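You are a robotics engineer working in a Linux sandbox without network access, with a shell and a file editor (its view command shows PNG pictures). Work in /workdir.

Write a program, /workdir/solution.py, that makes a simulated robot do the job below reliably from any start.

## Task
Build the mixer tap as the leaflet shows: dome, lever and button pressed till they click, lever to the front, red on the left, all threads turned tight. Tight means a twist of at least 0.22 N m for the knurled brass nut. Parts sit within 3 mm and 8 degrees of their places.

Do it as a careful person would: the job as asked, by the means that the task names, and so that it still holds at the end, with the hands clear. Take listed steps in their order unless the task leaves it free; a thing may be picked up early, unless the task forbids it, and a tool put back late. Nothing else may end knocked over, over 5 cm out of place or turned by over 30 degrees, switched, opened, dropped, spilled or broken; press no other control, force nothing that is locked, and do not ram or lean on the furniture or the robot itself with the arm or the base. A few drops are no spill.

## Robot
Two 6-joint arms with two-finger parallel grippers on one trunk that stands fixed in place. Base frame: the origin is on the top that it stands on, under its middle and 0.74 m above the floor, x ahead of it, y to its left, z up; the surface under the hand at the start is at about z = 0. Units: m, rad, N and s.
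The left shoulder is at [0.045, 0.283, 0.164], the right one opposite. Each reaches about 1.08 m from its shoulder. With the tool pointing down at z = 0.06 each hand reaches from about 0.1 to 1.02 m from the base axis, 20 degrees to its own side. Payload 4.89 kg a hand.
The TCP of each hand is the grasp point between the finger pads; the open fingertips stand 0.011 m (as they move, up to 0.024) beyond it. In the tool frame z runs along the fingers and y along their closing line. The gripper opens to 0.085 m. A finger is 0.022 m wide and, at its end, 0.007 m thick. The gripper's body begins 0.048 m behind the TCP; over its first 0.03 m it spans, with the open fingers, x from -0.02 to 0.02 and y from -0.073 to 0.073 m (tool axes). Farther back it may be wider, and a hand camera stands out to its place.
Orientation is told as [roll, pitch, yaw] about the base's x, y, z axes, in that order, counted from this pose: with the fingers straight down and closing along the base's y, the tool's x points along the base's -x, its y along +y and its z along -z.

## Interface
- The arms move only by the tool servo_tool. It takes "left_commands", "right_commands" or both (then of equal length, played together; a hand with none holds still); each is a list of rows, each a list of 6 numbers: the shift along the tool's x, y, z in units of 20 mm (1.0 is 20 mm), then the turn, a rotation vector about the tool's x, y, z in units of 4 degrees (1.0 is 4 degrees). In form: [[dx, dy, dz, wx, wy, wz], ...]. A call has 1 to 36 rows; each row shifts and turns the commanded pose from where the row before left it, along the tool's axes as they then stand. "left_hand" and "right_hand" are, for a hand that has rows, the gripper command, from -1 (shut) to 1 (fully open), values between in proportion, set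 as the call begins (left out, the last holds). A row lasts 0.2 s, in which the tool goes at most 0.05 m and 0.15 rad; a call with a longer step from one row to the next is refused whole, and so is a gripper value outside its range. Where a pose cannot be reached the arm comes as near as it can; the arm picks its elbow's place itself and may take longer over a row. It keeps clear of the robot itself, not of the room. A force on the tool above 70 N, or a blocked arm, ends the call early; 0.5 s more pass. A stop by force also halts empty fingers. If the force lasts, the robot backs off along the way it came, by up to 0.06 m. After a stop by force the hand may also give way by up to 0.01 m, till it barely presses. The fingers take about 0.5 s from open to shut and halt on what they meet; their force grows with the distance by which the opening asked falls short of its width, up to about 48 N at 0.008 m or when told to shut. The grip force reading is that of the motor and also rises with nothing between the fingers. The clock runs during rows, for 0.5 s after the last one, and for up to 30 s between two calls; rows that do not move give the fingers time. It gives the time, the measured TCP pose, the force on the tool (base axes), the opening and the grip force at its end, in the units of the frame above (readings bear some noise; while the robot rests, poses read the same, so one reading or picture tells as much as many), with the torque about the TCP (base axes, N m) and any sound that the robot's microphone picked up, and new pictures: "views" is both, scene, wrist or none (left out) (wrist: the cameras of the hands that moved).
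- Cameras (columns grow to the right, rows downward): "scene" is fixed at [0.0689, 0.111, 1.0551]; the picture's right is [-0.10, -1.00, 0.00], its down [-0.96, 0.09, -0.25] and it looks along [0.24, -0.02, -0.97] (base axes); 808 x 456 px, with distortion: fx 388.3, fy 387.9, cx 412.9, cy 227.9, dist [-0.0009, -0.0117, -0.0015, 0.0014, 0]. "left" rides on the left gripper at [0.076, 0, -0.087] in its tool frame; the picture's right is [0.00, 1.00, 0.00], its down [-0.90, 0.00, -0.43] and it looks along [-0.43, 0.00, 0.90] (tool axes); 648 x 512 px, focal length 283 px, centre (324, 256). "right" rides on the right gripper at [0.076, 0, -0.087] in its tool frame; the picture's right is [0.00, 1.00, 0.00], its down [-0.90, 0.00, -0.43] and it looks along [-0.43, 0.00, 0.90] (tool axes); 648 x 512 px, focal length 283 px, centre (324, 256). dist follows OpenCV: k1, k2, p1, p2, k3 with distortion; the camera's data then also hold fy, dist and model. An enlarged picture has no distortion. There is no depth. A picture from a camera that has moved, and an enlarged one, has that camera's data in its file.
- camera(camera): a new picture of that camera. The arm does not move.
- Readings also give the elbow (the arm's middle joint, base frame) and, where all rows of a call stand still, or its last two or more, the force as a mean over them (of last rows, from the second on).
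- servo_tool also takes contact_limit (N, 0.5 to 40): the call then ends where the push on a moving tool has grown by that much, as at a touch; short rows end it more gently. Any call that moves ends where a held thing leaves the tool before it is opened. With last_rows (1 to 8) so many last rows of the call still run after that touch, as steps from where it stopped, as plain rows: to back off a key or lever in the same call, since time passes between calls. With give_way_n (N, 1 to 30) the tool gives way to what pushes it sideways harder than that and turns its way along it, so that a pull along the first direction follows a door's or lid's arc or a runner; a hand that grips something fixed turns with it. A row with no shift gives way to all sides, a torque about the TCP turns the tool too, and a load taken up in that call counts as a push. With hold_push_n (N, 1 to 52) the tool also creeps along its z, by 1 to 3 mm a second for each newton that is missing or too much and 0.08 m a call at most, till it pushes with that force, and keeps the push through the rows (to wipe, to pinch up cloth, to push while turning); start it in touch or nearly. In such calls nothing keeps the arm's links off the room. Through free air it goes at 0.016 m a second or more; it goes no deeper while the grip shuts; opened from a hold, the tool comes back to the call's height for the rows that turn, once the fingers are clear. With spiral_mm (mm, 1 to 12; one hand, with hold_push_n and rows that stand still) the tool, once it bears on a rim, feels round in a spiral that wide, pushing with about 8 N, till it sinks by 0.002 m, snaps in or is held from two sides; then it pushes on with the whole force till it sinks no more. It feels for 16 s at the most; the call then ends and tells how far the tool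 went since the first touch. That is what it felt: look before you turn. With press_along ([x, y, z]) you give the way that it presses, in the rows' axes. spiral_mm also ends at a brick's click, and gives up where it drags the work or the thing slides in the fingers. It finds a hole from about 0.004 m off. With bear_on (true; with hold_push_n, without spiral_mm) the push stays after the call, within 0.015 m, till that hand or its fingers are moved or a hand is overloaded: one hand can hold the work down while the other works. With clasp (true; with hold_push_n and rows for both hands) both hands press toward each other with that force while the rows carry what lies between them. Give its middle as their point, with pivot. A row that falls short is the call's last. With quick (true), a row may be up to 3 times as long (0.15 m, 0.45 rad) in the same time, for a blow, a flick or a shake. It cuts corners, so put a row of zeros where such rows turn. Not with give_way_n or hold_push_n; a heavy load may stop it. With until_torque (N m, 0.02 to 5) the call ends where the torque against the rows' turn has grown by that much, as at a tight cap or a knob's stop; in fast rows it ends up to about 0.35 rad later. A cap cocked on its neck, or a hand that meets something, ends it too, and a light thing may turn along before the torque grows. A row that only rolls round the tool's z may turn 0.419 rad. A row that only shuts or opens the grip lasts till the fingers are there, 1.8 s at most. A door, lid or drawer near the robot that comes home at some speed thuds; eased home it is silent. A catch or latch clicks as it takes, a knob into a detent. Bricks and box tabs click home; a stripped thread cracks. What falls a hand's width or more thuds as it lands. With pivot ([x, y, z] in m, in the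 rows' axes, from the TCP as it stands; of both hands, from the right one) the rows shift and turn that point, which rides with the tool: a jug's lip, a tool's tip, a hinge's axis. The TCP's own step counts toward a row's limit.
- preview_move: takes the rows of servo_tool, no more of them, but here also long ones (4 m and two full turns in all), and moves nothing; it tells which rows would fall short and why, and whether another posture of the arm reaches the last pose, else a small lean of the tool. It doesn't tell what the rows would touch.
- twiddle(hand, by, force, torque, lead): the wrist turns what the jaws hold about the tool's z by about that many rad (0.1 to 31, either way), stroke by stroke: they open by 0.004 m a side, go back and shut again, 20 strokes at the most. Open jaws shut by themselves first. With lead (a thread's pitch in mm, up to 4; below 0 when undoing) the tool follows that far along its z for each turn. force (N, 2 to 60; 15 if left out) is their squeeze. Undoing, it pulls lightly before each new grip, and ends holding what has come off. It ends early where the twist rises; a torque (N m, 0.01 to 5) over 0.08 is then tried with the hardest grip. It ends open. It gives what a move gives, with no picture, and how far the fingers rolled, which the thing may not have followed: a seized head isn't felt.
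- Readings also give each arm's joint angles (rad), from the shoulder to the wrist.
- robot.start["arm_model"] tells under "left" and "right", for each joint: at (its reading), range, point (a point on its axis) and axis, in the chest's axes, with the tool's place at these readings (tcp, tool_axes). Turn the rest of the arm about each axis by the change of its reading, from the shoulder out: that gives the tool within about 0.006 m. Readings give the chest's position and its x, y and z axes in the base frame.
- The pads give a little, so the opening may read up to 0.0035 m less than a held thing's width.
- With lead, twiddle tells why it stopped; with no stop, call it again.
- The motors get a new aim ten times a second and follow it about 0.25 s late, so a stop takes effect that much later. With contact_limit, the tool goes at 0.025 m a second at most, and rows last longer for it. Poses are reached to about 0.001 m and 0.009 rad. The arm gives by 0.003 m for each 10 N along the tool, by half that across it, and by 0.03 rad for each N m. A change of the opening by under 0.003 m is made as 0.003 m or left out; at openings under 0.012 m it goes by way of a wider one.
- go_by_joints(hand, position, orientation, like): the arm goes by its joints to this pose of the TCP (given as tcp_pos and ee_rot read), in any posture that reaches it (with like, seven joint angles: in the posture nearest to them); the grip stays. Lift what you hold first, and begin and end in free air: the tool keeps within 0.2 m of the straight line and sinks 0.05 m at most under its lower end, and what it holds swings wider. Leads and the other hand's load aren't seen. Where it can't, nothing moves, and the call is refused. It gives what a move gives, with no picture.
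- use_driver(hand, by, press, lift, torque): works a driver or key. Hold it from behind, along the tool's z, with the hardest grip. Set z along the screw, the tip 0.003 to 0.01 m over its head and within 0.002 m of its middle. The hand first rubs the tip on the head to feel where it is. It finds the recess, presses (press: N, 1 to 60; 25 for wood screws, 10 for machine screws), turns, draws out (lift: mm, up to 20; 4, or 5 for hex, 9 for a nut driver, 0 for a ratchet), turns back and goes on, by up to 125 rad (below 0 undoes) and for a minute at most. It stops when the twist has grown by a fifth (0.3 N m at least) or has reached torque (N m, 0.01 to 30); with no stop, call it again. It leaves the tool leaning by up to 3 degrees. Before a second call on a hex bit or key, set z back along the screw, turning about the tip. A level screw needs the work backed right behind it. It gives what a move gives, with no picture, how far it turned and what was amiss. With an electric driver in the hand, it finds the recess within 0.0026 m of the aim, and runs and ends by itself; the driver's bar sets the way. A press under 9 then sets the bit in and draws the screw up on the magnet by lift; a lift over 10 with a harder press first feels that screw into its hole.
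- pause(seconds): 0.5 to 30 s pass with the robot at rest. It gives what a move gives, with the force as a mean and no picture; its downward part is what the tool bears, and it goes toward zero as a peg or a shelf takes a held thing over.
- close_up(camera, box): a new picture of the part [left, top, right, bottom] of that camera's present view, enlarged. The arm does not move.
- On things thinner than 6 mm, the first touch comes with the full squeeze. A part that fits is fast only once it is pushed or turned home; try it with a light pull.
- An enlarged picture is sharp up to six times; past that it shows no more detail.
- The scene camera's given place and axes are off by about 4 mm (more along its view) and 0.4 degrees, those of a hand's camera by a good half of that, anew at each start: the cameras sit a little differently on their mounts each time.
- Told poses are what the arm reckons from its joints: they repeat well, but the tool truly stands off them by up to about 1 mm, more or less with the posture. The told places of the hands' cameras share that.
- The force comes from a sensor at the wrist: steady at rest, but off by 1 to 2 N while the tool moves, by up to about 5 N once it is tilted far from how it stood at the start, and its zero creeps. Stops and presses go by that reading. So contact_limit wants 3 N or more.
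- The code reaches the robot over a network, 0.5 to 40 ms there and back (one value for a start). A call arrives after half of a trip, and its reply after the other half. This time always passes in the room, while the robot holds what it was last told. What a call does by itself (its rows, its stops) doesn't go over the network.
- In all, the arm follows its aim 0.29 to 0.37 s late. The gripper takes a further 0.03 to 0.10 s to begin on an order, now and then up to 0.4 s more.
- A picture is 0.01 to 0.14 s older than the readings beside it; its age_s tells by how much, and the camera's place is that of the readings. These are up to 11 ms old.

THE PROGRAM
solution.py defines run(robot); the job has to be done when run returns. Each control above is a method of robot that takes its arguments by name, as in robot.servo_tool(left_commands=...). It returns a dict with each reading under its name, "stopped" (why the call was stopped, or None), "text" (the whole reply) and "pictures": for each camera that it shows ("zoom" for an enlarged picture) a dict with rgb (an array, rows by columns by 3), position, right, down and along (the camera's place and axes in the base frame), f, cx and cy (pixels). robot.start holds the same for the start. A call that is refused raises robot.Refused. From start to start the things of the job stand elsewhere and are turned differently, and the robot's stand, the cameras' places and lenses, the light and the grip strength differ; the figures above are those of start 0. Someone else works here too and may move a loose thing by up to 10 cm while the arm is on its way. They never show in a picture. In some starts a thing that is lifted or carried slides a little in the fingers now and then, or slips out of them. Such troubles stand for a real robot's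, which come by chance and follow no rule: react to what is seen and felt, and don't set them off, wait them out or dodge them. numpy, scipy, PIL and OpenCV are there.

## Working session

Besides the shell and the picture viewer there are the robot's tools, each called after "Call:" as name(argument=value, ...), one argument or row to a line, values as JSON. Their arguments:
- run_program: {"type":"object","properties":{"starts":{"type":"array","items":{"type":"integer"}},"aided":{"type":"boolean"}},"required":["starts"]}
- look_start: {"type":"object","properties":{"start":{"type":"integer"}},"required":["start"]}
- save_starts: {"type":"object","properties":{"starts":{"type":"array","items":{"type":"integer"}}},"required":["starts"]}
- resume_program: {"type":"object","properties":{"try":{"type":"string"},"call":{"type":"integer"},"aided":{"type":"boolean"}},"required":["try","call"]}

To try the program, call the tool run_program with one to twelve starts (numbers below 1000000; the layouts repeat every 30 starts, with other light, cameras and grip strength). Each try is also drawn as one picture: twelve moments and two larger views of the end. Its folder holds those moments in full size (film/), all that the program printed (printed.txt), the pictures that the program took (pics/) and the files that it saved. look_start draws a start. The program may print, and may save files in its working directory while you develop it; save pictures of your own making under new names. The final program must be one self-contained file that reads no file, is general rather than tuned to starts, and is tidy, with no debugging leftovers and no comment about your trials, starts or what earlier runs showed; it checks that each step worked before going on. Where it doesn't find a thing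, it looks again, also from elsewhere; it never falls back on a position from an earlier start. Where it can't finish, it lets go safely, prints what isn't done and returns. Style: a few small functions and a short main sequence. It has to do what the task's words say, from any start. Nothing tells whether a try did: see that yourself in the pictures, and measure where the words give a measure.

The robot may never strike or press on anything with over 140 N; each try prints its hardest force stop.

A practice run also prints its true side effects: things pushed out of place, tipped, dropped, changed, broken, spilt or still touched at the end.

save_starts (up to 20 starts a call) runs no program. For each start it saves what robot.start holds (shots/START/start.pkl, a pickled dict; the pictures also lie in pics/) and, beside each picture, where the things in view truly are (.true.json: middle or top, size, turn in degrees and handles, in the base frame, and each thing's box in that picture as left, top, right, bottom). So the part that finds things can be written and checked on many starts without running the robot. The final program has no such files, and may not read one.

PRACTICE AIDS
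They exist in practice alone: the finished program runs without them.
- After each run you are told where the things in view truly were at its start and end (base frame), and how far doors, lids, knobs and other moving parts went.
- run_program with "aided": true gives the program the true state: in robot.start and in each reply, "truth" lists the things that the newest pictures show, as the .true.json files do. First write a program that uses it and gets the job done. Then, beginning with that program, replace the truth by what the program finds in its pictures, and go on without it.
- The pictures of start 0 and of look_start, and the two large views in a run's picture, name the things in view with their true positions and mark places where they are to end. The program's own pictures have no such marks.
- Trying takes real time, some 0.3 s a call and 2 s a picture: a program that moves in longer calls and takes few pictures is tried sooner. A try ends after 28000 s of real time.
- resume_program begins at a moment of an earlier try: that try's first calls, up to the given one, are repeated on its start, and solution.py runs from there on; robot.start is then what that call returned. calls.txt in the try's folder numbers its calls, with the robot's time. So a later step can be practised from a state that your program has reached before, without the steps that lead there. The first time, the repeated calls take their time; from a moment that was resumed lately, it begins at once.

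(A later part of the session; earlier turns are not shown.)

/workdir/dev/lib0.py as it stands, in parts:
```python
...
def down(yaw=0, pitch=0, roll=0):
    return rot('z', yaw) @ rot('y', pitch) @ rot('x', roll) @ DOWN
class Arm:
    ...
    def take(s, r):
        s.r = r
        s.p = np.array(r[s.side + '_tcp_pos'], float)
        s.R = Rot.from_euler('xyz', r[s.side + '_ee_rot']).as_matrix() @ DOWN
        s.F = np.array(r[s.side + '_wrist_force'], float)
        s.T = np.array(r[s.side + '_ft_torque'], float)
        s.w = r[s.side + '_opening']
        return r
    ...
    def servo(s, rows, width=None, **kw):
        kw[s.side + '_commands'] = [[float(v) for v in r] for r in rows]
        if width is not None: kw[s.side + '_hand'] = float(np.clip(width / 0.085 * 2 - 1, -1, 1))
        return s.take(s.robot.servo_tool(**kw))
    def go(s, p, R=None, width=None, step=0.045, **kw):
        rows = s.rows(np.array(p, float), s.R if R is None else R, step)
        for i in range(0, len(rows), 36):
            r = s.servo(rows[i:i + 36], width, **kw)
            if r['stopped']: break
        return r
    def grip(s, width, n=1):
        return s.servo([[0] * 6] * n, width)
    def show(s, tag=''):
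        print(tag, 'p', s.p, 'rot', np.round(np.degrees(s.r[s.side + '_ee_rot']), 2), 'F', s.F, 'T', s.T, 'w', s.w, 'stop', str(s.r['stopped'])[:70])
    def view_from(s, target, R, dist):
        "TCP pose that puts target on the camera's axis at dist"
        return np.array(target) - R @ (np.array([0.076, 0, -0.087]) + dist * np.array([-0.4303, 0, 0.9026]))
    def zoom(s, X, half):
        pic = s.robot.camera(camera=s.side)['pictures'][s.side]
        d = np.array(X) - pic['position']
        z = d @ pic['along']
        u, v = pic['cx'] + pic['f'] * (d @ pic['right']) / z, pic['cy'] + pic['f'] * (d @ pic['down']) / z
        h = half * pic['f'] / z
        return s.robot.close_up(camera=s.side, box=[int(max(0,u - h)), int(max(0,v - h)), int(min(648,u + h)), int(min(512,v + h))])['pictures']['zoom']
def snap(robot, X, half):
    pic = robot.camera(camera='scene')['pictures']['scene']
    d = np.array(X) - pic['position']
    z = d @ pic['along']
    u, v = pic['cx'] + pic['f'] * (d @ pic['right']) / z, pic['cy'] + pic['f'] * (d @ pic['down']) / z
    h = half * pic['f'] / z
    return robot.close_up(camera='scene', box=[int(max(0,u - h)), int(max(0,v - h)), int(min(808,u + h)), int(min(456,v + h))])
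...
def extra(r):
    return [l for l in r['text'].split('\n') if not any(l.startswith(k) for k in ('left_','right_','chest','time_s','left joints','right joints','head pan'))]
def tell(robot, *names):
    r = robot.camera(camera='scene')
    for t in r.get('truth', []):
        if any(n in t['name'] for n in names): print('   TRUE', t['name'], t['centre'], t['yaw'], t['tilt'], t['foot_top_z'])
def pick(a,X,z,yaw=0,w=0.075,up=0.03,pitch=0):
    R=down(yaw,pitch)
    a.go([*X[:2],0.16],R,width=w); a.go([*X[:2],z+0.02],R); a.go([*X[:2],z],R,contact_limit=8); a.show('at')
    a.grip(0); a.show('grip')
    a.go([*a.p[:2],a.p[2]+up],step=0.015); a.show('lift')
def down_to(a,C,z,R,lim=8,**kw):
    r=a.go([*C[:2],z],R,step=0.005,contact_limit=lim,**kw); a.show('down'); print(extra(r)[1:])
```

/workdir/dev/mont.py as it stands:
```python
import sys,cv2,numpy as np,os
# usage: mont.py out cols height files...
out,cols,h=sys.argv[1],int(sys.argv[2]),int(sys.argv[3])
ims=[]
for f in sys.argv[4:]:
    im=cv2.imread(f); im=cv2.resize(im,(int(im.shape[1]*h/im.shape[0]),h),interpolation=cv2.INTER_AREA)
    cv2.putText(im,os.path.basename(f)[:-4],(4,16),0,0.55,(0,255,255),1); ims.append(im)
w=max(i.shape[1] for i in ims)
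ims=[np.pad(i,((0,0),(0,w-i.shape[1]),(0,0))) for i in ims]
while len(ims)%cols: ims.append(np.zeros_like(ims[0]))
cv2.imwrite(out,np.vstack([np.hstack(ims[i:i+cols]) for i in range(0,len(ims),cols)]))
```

View /tmp/a.png

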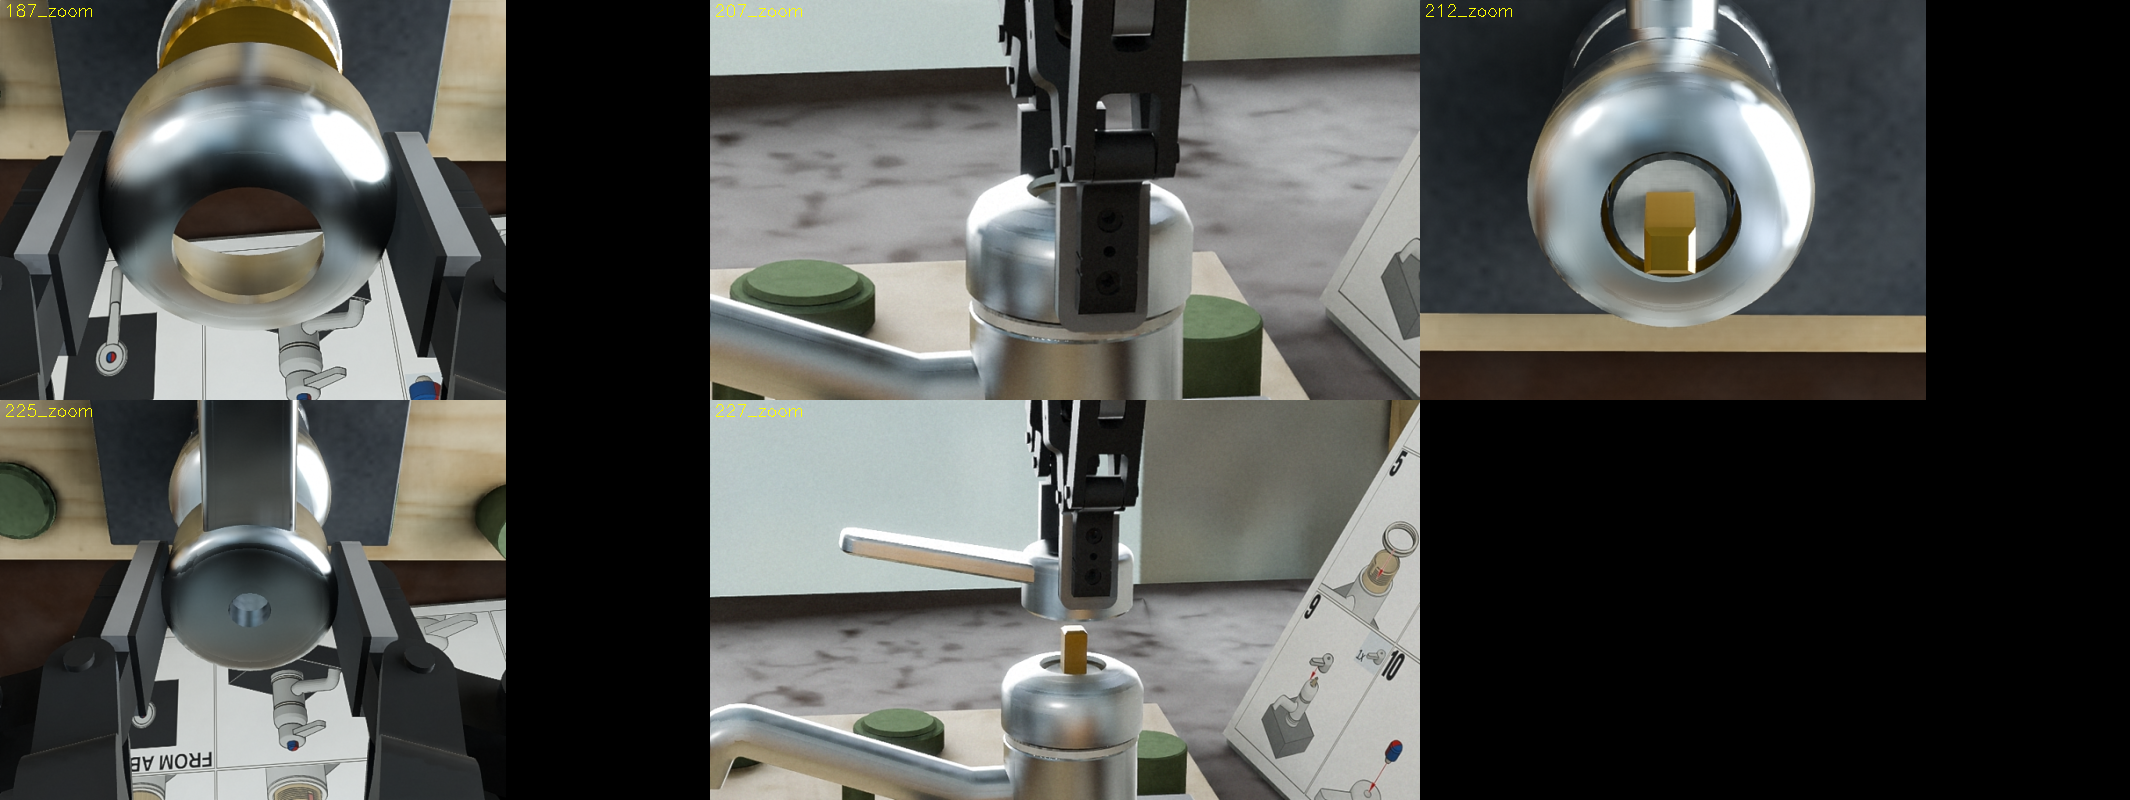

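```bash
cd /workdir; cat >> dev/lib0.py <<'E'
def creep(a,n,fmax,dz=0.05):
    for i in range(n):
        r=a.servo([[0,0,dz,0,0,0]]); print('  ',i,a.p,a.F,a.w,extra(r))
        if a.F[2]>fmax or 'heard' in r['text']: break
E
cat dev/lib0.py > solution.py; cat >> solution.py <<'E'
def run(robot):
    L, Rr = Arm(robot,'left'), Arm(robot,'right')
    B=np.array([0.34,0.02,0]); C=B+[0.045,0,0]
    Rr.go([*(C[:2]-[0.0005,0]),0.19],down(0))
    creep(Rr,25,45,0.1); tell(robot,'lever')
    r=Rr.servo([[0]*6]*6,hold_push_n=30); Rr.show('push'); print(extra(r))
    snap(robot,[*C[:2],0.15],0.06); tell(robot,'lever')
    Rr.grip(0.06); Rr.go([*C[:2],0.26],down(0)); Rr.zoom([*C[:2],0.165],0.04)
    X=B+[-0.085,-0.245,0]
    Rr.go([*X[:2],0.26],down(0))
    pick(Rr,X,0.0535,w=0.034); tell(robot,'button')
    Rr.go([*X[:2],0.23],down(0)); Rr.go([*C[:2],0.23],down(0)); Rr.go([*C[:2],0.205],down(0)); Rr.show('over'); tell(robot,'button')
    Rr.zoom([*C[:2],0.18],0.03)
    snap(robot,[*C[:2],0.17],0.04)
    creep(Rr,20,35,0.075); tell(robot,'button')
    r=Rr.servo([[0]*6]*6,hold_push_n=20); Rr.show('push'); print(extra(r))
    Rr.grip(0.035); Rr.go([*C[:2],0.27],down(0)); Rr.zoom([*C[:2],0.165],0.04); tell(robot,'button','lever')
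    snap(robot,[*(C[:2]-[0.04,0]),0.13],0.08)
E
```

```text
(no output)
```

Call:
resume_program(
  try="015_start5",
  call=193,
  aided=true,
)

```text
start 5: the program ran to its end; ended at 337 s after 73 calls; force stops 0; side effects: none; picture: runs/016_start5/film.png
truly, at the start (base frame, m): tap base ring middle [0.255, 0.155, 0.026], turned -90.0 degrees; glide ring middle [0.25, 0.275, 0.029], turned -90.0 degrees; tap spout middle [0.386, 0.185, 0.049], turned -90.0 degrees; glide ring middle [0.34, 0.275, 0.029], turned -90.0 degrees; tap cartridge middle [0.198, -0.072, 0.046], turned -16.0 degrees; knurled brass nut middle [0.35, -0.13, 0.026], turned -90.0 degrees; tap dome middle [0.445, -0.13, 0.032], turned -90.0 degrees; tap lever middle [0.404, -0.235, 0.038], turned -90.0 degrees; hot and cold button middle [0.255, -0.225, 0.029], turned -90.0 degrees; tap leaflet middle [0.639, 0.104, 0.133], turned -84.0 degrees; tap body middle [0.385, 0.02, 0.072], turned -90.0 degrees; tap kit board middle [0.34, 0.02, 0.023], turned -90.0 degrees
truly, at the end (base frame, m): tap base ring middle [0.386, 0.02, 0.058], turned -90.0 degrees; glide ring middle [0.386, 0.02, 0.113], turned -90.0 degrees; tap spout middle [0.319, 0.02, 0.1], turned -90.0 degrees; glide ring middle [0.386, 0.02, 0.065], turned -90.0 degrees; tap cartridge middle [0.384, 0.02, 0.126], turned -90.0 degrees; knurled brass nut middle [0.385, 0.02, 0.125], turned -98.0 degrees; tap dome middle [0.385, 0.02, 0.129], turned -91.0 degrees; tap lever middle [0.35, 0.02, 0.164], turned -90.0 degrees; hot and cold button middle [0.386, 0.02, 0.172], turned -90.0 degrees; tap body middle [0.385, 0.02, 0.072], turned -90.0 degrees; tap kit board middle [0.34, 0.02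, 0.023], turned -90.0 degrees; tap leaflet middle [0.639, 0.104, 0.133], turned -84.0 degrees
0.044 []
   15 [0.3851 0.0198 0.1689] [-1.9 -5.4 25.1] 0.044 []
   16 [0.3856 0.02   0.1665] [-1.5 -4.8 23.8] 0.044 []
   17 [0.3856 0.0203 0.1652] [-2.  -4.2 25.3] 0.044 []
   18 [0.3859 0.0201 0.1632] [-1.8 -4.8 25.7] 0.044 []
   19 [0.3858 0.0202 0.1611] [-2.6 -5.1 26.8] 0.0435 []
   20 [0.3858 0.0202 0.161 ] [-1.  -6.2 30.6] 0.0435 []
   21 [0.3859 0.0203 0.1608] [-4.4 -6.3 33.4] 0.0435 []
   22 [0.3858 0.0203 0.1607] [-2.7 -7.4 37.7] 0.0435 []
   23 [0.3859 0.0203 0.1606] [-3.5 -8.2 42.4] 0.0435 []
   24 [0.3861 0.0204 0.1605] [-4.3 -9.  47.2] 0.0435 []
   TRUE tap lever [0.35, 0.02, 0.164] -90.0 0 [0.146, 0.181]
push p [0.3861 0.0204 0.1606] rot [ 0.   -0.52  0.11] F [-0.8 -5.8 28.4] T [-0.11 -0.08  0.03] w 0.0435 stop None
[]
   TRUE tap lever [0.35, 0.02, 0.164] -90.0 0 [0.146, 0.181]
at p [ 0.2546 -0.2251  0.053 ] rot [0.11 0.   0.23] F [-0.3 -0.2  0.3] T [ 0.03 -0.04  0.03] w 0.0335 stop None
grip p [ 0.2546 -0.2251  0.0531] rot [ 0.11  0.   -0.29] F [-0.3  0.2  0.6] T [-0.02 -0.05  0.02] w 0.018 stop None
lift p [ 0.2546 -0.2253  0.083 ] rot [ 0.11  0.   -0.29] F [-0.7 -0.8 -0.5] T [ 0.12 -0.1   0.02] w 0.018 stop None
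   TRUE hot and cold button [0.255, -0.225, 0.059] -90.0 0 [0.051, 0.066]
over p [0.385  0.0202 0.2048] rot [ 0.11 -0.11  0.17] F [-0.8 -0.4 -0.7] T [ 0.07 -0.09  0.02] w 0.018 stop None
   TRUE hot and cold button [0.386, 0.02, 0.181] -90.0 0 [0.173, 0.188]
   0 [0.3848 0.02   0.204 ] [-0.6 -0.4 -0.7] 0.018 []
   1 [0.3848 0.02   0.202 ] [ 0.  -0.4 -0.4] 0.018 []
   2 [0.3849 0.0201 0.2008] [ 0.1 -0.8 -0.2] 0.018 []
   3 [0.385  0.02   0.1997] [ 0.  -0.3  0. ] 0.018 []
   4 [0.3848 0.0199 0.1976] [-0.1 -0.6  0.6] 0.018 []
   5 [0.3849 0.02   0.1976] [-0.3 -0.5  2.6] 0.018 []
   6 [0.385  0.0201 0.1975] [-0.4 -0.9  7.2] 0.018 []
   7 [0.3852 0.0203 0.1975] [-1.  -1.2  9.7] 0.018 []
   8 [0.3853 0.0201 0.1974] [-2.3  0.  14. ] 0.018 []
   9 [0.3853 0.0203 0.1973] [-3.2 -2.7 16.6] 0.018 []
   10 [0.3853 0.0202 0.1972] [-3.5 -1.5 20.8] 0.018 []
   11 [0.3853 0.0204 0.1972] [-4.2 -3.9 23.4] 0.018 []
   12 [0.3853 0.0202 0.1971] [-4.5 -2.1 25.5] 0.018 []
   13 [0.3855 0.0205 0.1963] [-6.  -5.1 28.3] 0.018 ['heard: snap']
   TRUE hot and cold button [0.386, 0.02, 0.172] -90.0 0 [0.165, 0.179]
push p [0.3855 0.0205 0.1963] rot [ 0.11 -0.23  0.17] F [-3.7 -3.5 19. ] T [-0.07  0.09  0.03] w 0.018 stop None
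[]
   TRUE tap lever [0.35, 0.02, 0.164] -90.0 0 [0.146, 0.181]
   TRUE hot and cold button [0.386, 0.02, 0.172] -90.0 0 [0.165, 0.18]
```

```bash
cd /workdir; d=$(ls -d runs/* | tail -1); tail -3 $d/calls.txt | tr '\n' ';'; cat $d/printed.txt ;  python3 dev/mont.py /tmp/a.png 3 400 $(ls $d/pics/*zoom.png | tail -6)
```

```text
264 337.1 s camera;265 337.1 s camera;266 337.1 s close_up;   0 [0.3846 0.0198 0.1883] [-0.6 -0.3 -1. ] 0.044 []
   1 [0.3843 0.0197 0.186 ] [-0.8 -0.1 -0.5] 0.044 []
   2 [0.3848 0.0201 0.1841] [-0.5 -0.7 -0.8] 0.044 []
   3 [0.3846 0.02   0.1819] [ 0.1 -0.8 -0.8] 0.044 []
   4 [0.3846 0.0198 0.1803] [-0.6 -0.3 -1.5] 0.044 []
   5 [0.3848 0.02   0.1778] [-0.9 -0.1 -1. ] 0.044 []
   6 [0.3846 0.0199 0.1761] [-0.8 -0.2 -1.4] 0.044 []
   7 [0.3848 0.0199 0.1759] [-1.4 -1.   3.9] 0.044 []
   8 [0.3849 0.0199 0.1759] [-2.  -1.8  6.8] 0.044 []
   9 [0.3849 0.0199 0.1758] [-0.1 -2.3 11.2] 0.044 []
   10 [0.3848 0.0199 0.1758] [-0.7 -3.4 16.1] 0.044 []
   11 [0.3849 0.0199 0.1757] [-1.7 -4.  20.2] 0.044 []
   12 [0.3852 0.0199 0.1744] [-1.8 -4.  22.2] 0.044 []
   13 [0.3851 0.02   0.1726] [-1.7 -3.7 22.8] 0.044 []
   14 [0.3854 0.02   0.1702] [-1.8 -4.7 24. ] 0.044 []
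   15 [0.3851 0.0198 0.1689] [-1.9 -5.4 25.1] 0.044 []
   16 [0.3856 0.02   0.1665] [-1.5 -4.8 23.8] 0.044 []
   17 [0.3856 0.0203 0.1652] [-2.  -4.2 25.3] 0.044 []
   18 [0.3859 0.0201 0.1632] [-1.8 -4.8 25.7] 0.044 []
   19 [0.3858 0.0202 0.1611] [-2.6 -5.1 26.8] 0.0435 []
   20 [0.3858 0.0202 0.161 ] [-1.  -6.2 30.6] 0.0435 []
   21 [0.3859 0.0203 0.1608] [-4.4 -6.3 33.4] 0.0435 []
   22 [0.3858 0.0203 0.1607] [-2.7 -7.4 37.7] 0.0435 []
   23 [0.3859 0.0203 0.1606] [-3.5 -8.2 42.4] 0.0435 []
   24 [0.3861 0.0204 0.1605] [-4.3 -9.  47.2] 0.0435 []
   TRUE tap lever [0.35, 0.02, 0.164] -90.0 0 [0.146, 0.181]
push p [0.3861 0.0204 0.1606] rot [ 0.   -0.52  0.11] F [-0.8 -5.8 28.4] T [-0.11 -0.08  0.03] w 0.0435 stop None
[]
   TRUE tap lever [0.35, 0.02, 0.164] -90.0 0 [0.146, 0.181]
at p [ 0.2546 -0.2251  0.053 ] rot [0.11 0.   0.23] F [-0.3 -0.2  0.3] T [ 0.03 -0.04  0.03] w 0.0335 stop None
grip p [ 0.2546 -0.2251  0.0531] rot [ 0.11  0.   -0.29] F [-0.3  0.2  0.6] T [-0.02 -0.05  0.02] w 0.018 stop None
lift p [ 0.2546 -0.2253  0.083 ] rot [ 0.11  0.   -0.29] F [-0.7 -0.8 -0.5] T [ 0.12 -0.1   0.02] w 0.018 stop None
   TRUE hot and cold button [0.255, -0.225, 0.059] -90.0 0 [0.051, 0.066]
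over p [0.385  0.0202 0.2048] rot [ 0.11 -0.11  0.17] F [-0.8 -0.4 -0.7] T [ 0.07 -0.09  0.02] w 0.018 stop None
   TRUE hot and cold button [0.386, 0.02, 0.181] -90.0 0 [0.173, 0.188]
   0 [0.3848 0.02   0.204 ] [-0.6 -0.4 -0.7] 0.018 []
   1 [0.3848 0.02   0.202 ] [ 0.  -0.4 -0.4] 0.018 []
   2 [0.3849 0.0201 0.2008] [ 0.1 -0.8 -0.2] 0.018 []
   3 [0.385  0.02   0.1997] [ 0.  -0.3  0. ] 0.018 []
   4 [0.3848 0.0199 0.1976] [-0.1 -0.6  0.6] 0.018 []
   5 [0.3849 0.02   0.1976] [-0.3 -0.5  2.6] 0.018 []
   6 [0.385  0.0201 0.1975] [-0.4 -0.9  7.2] 0.018 []
   7 [0.3852 0.0203 0.1975] [-1.  -1.2  9.7] 0.018 []
   8 [0.3853 0.0201 0.1974] [-2.3  0.  14. ] 0.018 []
   9 [0.3853 0.0203 0.1973] [-3.2 -2.7 16.6] 0.018 []
   10 [0.3853 0.0202 0.1972] [-3.5 -1.5 20.8] 0.018 []
   11 [0.3853 0.0204 0.1972] [-4.2 -3.9 23.4] 0.018 []
   12 [0.3853 0.0202 0.1971] [-4.5 -2.1 25.5] 0.018 []
   13 [0.3855 0.0205 0.1963] [-6.  -5.1 28.3] 0.018 ['heard: snap']
   TRUE hot and cold button [0.386, 0.02, 0.172] -90.0 0 [0.165, 0.179]
push p [0.3855 0.0205 0.1963] rot [ 0.11 -0.23  0.17] F [-3.7 -3.5 19. ] T [-0.07  0.09  0.03] w 0.018 stop None
[]
   TRUE tap lever [0.35, 0.02, 0.164] -90.0 0 [0.146, 0.181]
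   TRUE hot and cold button [0.386, 0.02, 0.172] -90.0 0 [0.165, 0.18]
```

View /tmp/a.png

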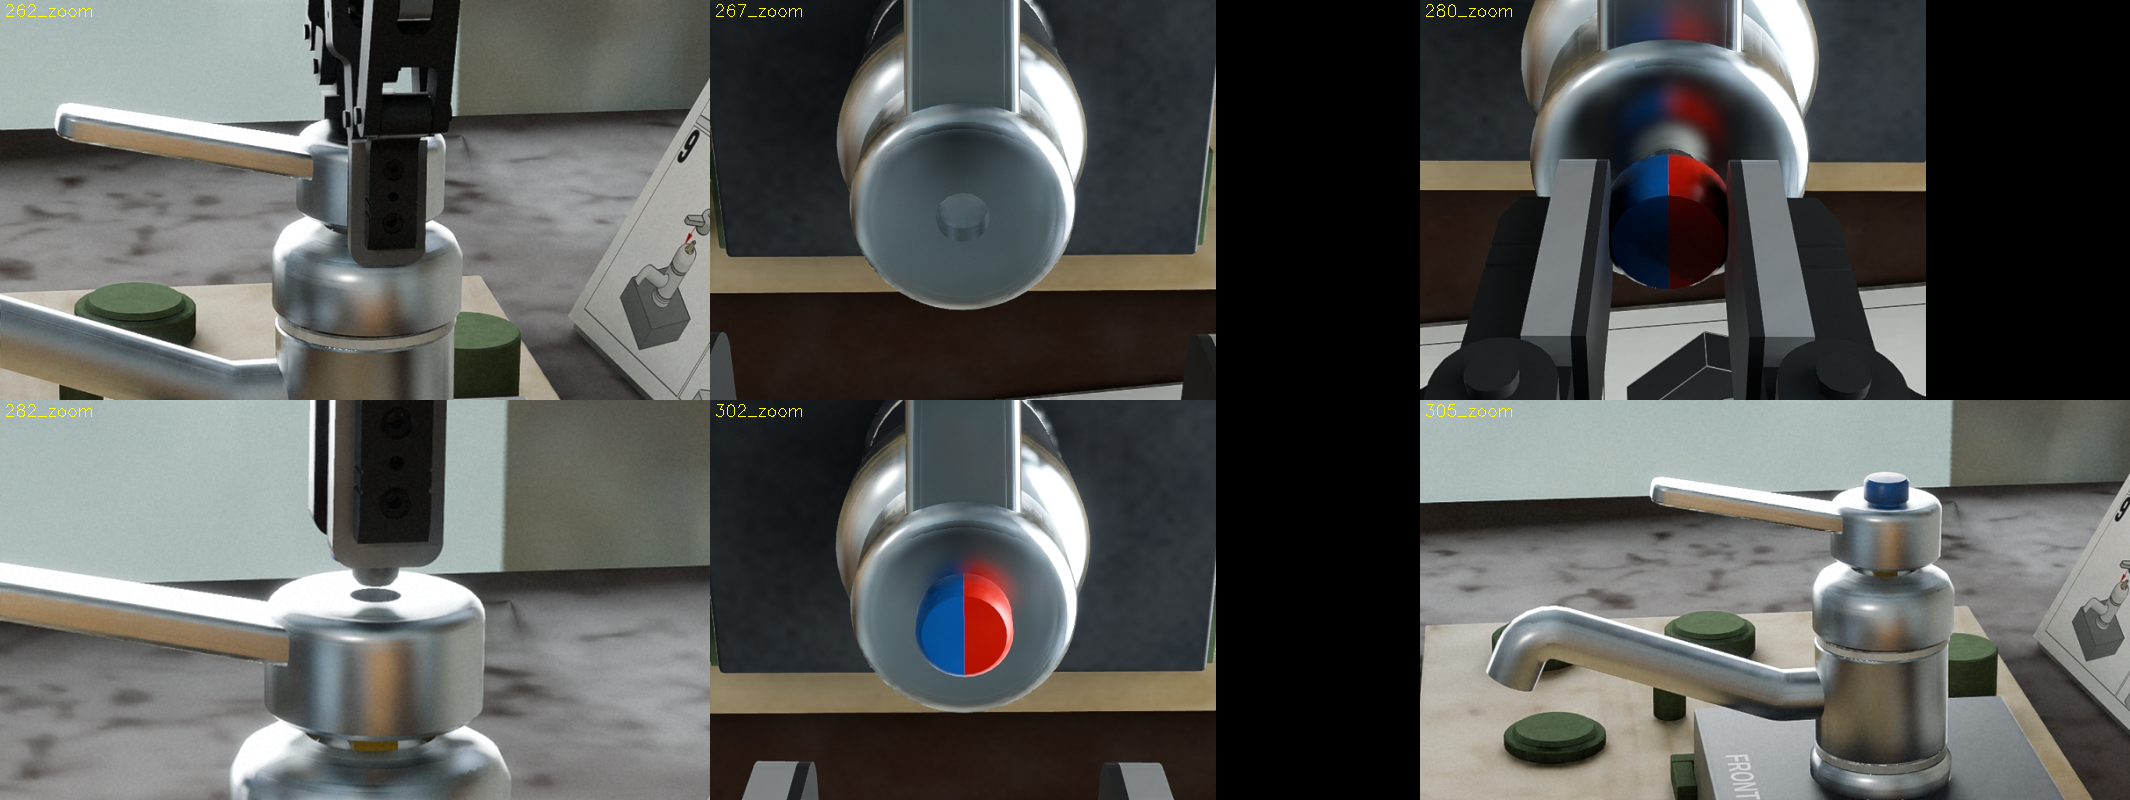

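```bash
cd /workdir; cat dev/lib0.py > solution.py; cat >> solution.py <<'E'
def run(robot):
    L, Rr = Arm(robot,'left'), Arm(robot,'right')
    B=np.array([0.34,0.02,0]); C=B+[0.045,0,0]
    Rr.go([*C[:2],0.21],down(0),width=0)
    down_to(Rr,C,0.19,down(0),lim=5)
    for f in (20,30,40,50):
        r=Rr.servo([[0]*6]*8,hold_push_n=f); Rr.show('push'); print(extra(r)); tell(robot,'lever','button','dome')
    Rr.go([*C[:2],0.27],down(0))
    snap(robot,[*(C[:2]),0.15],0.05)
E
```

```text
(no output)
```

Call:
resume_program(
  try="016_start5",
  call=266,
  aided=true,
)

```text
start 5: the program ran to its end; ended at 350 s after 13 calls; force stops 0; side effects: none; picture: runs/017_start5/film.png
truly, at the start (base frame, m): tap base ring middle [0.255, 0.155, 0.026], turned -90.0 degrees; glide ring middle [0.25, 0.275, 0.029], turned -90.0 degrees; tap spout middle [0.386, 0.185, 0.049], turned -90.0 degrees; glide ring middle [0.34, 0.275, 0.029], turned -90.0 degrees; tap cartridge middle [0.198, -0.072, 0.046], turned -16.0 degrees; knurled brass nut middle [0.35, -0.13, 0.026], turned -90.0 degrees; tap dome middle [0.445, -0.13, 0.032], turned -90.0 degrees; tap lever middle [0.404, -0.235, 0.038], turned -90.0 degrees; hot and cold button middle [0.255, -0.225, 0.029], turned -90.0 degrees; tap leaflet middle [0.639, 0.104, 0.133], turned -84.0 degrees; tap body middle [0.385, 0.02, 0.072], turned -90.0 degrees; tap kit board middle [0.34, 0.02, 0.023], turned -90.0 degrees
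truly, at the end (base frame, m): tap base ring middle [0.386, 0.02, 0.058], turned -90.0 degrees; glide ring middle [0.386, 0.02, 0.113], turned -89.0 degrees; tap spout middle [0.319, 0.02, 0.1], turned -90.0 degrees; glide ring middle [0.386, 0.02, 0.065], turned -90.0 degrees; tap cartridge middle [0.384, 0.02, 0.126], turned -90.0 degrees; tap dome middle [0.386, 0.02, 0.129], turned -91.0 degrees; tap lever middle [0.35, 0.02, 0.163], turned -90.0 degrees; hot and cold button middle [0.386, 0.02, 0.171], turned -90.0 degrees; tap body middle [0.386, 0.02, 0.072], turned -90.0 degrees; tap kit board middle [0.34, 0.02, 0.023], turned -90.0 degrees; tap leaflet middle [0.639, 0.104, 0.133], turned -84.0 degrees
down p [0.3858 0.0202 0.2032] rot [ 0.   -0.11  0.17] F [-1.1 -0.6  1.4] T [ 0.06 -0.11  0.01] w 0.0 stop stopped in row 4 (right hand): the force on the tool changed by as muc
[]
push p [0.3857 0.0203 0.2028] rot [ 0.11 -0.4   0.23] F [-2.1 -3.8 21.1] T [-0.03 -0.12  0.02] w 0.0 stop None
[]
   TRUE tap dome [0.386, 0.02, 0.129] -91.0 0 [0.117, 0.142]
   TRUE tap lever [0.35, 0.02, 0.164] -90.0 0 [0.146, 0.181]
   TRUE hot and cold button [0.386, 0.02, 0.172] -90.0 0 [0.165, 0.179]
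push p [0.3858 0.0208 0.2024] rot [ 0.23 -0.4   0.23] F [-2.9 -4.1 30.4] T [-0.07  0.02  0.03] w 0.0 stop None
[]
   TRUE tap dome [0.386, 0.02, 0.129] -91.0 0 [0.117, 0.142]
   TRUE tap lever [0.35, 0.02, 0.164] -90.0 1 [0.146, 0.182]
   TRUE hot and cold button [0.386, 0.021, 0.172] -90.0 1 [0.164, 0.179]
push p [0.3854 0.0205 0.2015] rot [ 0.17 -0.29  0.23] F [-7.2 -6.7 40.2] T [-0.06  0.1   0.02] w 0.0 stop None
['heard: snap']
   TRUE tap dome [0.386, 0.02, 0.129] -91.0 0 [0.117, 0.142]
   TRUE tap lever [0.35, 0.02, 0.163] -90.0 0 [0.145, 0.18]
   TRUE hot and cold button [0.386, 0.02, 0.171] -90.0 0 [0.164, 0.178]
push p [0.3855 0.0205 0.2014] rot [ 0.17 -0.29  0.23] F [-9.3 -8.6 51.9] T [-0.13  0.19  0.02] w 0.0 stop None
[]
   TRUE tap dome [0.386, 0.02, 0.129] -91.0 0 [0.117, 0.142]
   TRUE tap lever [0.35, 0.02, 0.163] -90.0 0 [0.145, 0.18]
   TRUE hot and cold button [0.386, 0.02, 0.171] -90.0 0 [0.164, 0.178]
```

```bash
cd /workdir; cat dev/lib0.py > solution.py; cat >> solution.py <<'E'
import pickle
def run(robot):
    L, Rr = Arm(robot,'left'), Arm(robot,'right')
    B=np.array([0.34,0.02,0]); data=[]
    def shot(a,X,half,tag):
        c=a.p+a.R@np.array([0.076,0,-0.087]); d=a.R.T@(X-c)
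        z=d@[-0.4303,0,0.9026]; u=324+283*d[1]/z; v=256+283*(d@[-0.9026,0,-0.4303])/z; h=half*283/z
        r=robot.close_up(camera=a.side, box=[int(max(0,u-h)),int(max(0,v-h)),int(min(648,u+h)),int(min(512,v+h))])
        data.append(dict(tag=tag,side=a.side,p=a.p,R=a.R,pic=r['pictures']['zoom']))
    def look(a,X,yaw,pitch,dist,half,tag):
        X=B+X; R=down(yaw,pitch); p=a.view_from(X,R,dist)
        if np.linalg.norm(p-a.p)>0.05: a.go([*a.p[:2],max(a.p[2],0.2)]); a.go([*p[:2],max(p[2],0.2)],R)
        a.go(p,R,contact_limit=None) if False else a.go(p,R)
        a.take(robot.pause(seconds=0.5))
        shot(a,X,half,tag)
    def plain(a,tag):
        r=robot.camera(camera=a.side); data.append(dict(tag=tag,side=a.side,p=a.p,R=a.R,pic=r['pictures'][a.side]))
    L.go([0.45,0.42,0.35]); 
    Rr.go([0.36,-0.1,0.40],down(0,12)); plain(Rr,'survey')
    for yaw,pitch,d in [(0,0,0.17),(0,25,0.2),(90,0,0.17),(90,-25,0.2),(-80,0,0.17),(0,-25,0.2)]:
        look(Rr,[0.045,0,0.125],yaw,pitch,d,0.036,'column')
    for tag,X,half in [('nut',[0.01,-0.15,0.028],0.036),('dome',[0.105,-0.15,0.033],0.04),('lever',[0.1,-0.255,0.035],0.035),('button',[-0.085,-0.245,0.03],0.022),('cartridge',[-0.11,0.056,0.05],0.04)]:
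        for yaw,pitch,d in [(0,25,0.2),(0,0,0.18),(90,-30,0.2)] if tag!='cartridge' else [(0,25,0.22),(0,0,0.2),(80,-30,0.22)]:
            look(Rr,X,yaw,pitch,d,half,tag)
            if tag=='lever': shot(Rr,B+X-[0.035,0,0],0.065,'lever all')
    Rr.go([*Rr.p[:2],0.3]); Rr.go([0.45,-0.42,0.35],down(0))
    L.go([0.36,0.1,0.40],down(0,12)); plain(L,'survey')
    for yaw,pitch,d in [(0,0,0.17),(0,25,0.2),(-90,0,0.17),(-90,-25,0.2),(80,0,0.17),(0,-25,0.2)]:
        look(L,[0.045,0,0.125],yaw,pitch,d,0.036,'column')
    for tag,X,half in [('base',[-0.085,0.135,0.028],0.038),('glide',[0,0.255,0.029],0.036),('spout',[0.112,0.165,0.045],0.042)]:
        for yaw,pitch,d in [(0,25,0.21),(0,0,0.19),(-90,-30,0.22)]:
            look(L,X,yaw,pitch,d,half,tag)
            if tag=='spout': shot(L,B+X-[0.065,0,0],0.1,'spout all')
    L.go([*L.p[:2],0.3]); L.go([0.45,0.42,0.35],down(90,-50)); plain(L,'room')
    pickle.dump(data,open('geo.pkl','wb'))
E
```

```text
(no output)
```

Call:
run_program(
  starts=[2],
)

```text
start 2: the program ran to its end; ended at 193 s after 168 calls; force stops 0; side effects: none; picture: runs/018_start2/film.png
truly, at the start (base frame, m): tap base ring middle [0.255, 0.155, 0.026], turned -90.0 degrees; glide ring middle [0.25, 0.275, 0.029], turned -90.0 degrees; tap spout middle [0.386, 0.185, 0.049], turned -90.0 degrees; glide ring middle [0.34, 0.275, 0.029], turned -90.0 degrees; tap cartridge middle [0.23, 0.076, 0.046], turned -111.0 degrees; knurled brass nut middle [0.35, -0.13, 0.026], turned -90.0 degrees; tap dome middle [0.445, -0.13, 0.032], turned -90.0 degrees; tap lever middle [0.404, -0.235, 0.038], turned -90.0 degrees; hot and cold button middle [0.255, -0.225, 0.029], turned -90.0 degrees; tap leaflet middle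 [0.645, -0.065, 0.133], turned -95.0 degrees; tap body middle [0.385, 0.02, 0.072], turned -90.0 degrees; tap kit board middle [0.34, 0.02, 0.023], turned -90.0 degrees
truly, at the end (base frame, m): tap base ring middle [0.255, 0.155, 0.026], turned -90.0 degrees; glide ring middle [0.25, 0.275, 0.029], turned -90.0 degrees; tap spout middle [0.386, 0.185, 0.049], turned -90.0 degrees; glide ring middle [0.34, 0.275, 0.029], turned -90.0 degrees; tap cartridge middle [0.23, 0.076, 0.046], turned -111.0 degrees; knurled brass nut middle [0.35, -0.13, 0.026], turned -90.0 degrees; tap dome middle [0.445, -0.13, 0.032], turned -90.0 degrees; tap lever middle [0.404, -0.235, 0.038], turned -90.0 degrees; hot and cold button middle [0.255, -0.225, 0.029], turned -90.0 degrees
```

```bash
cd /workdir; d=$(ls -d runs/* | tail -1); ls $d; python3 dev/mont.py /tmp/a.png 6 256 $(ls $d/pics/*.png | tail -n +4)
```

```text
calls.txt
film
film.png
geo.pkl
pics
printed.txt
solution.py
```

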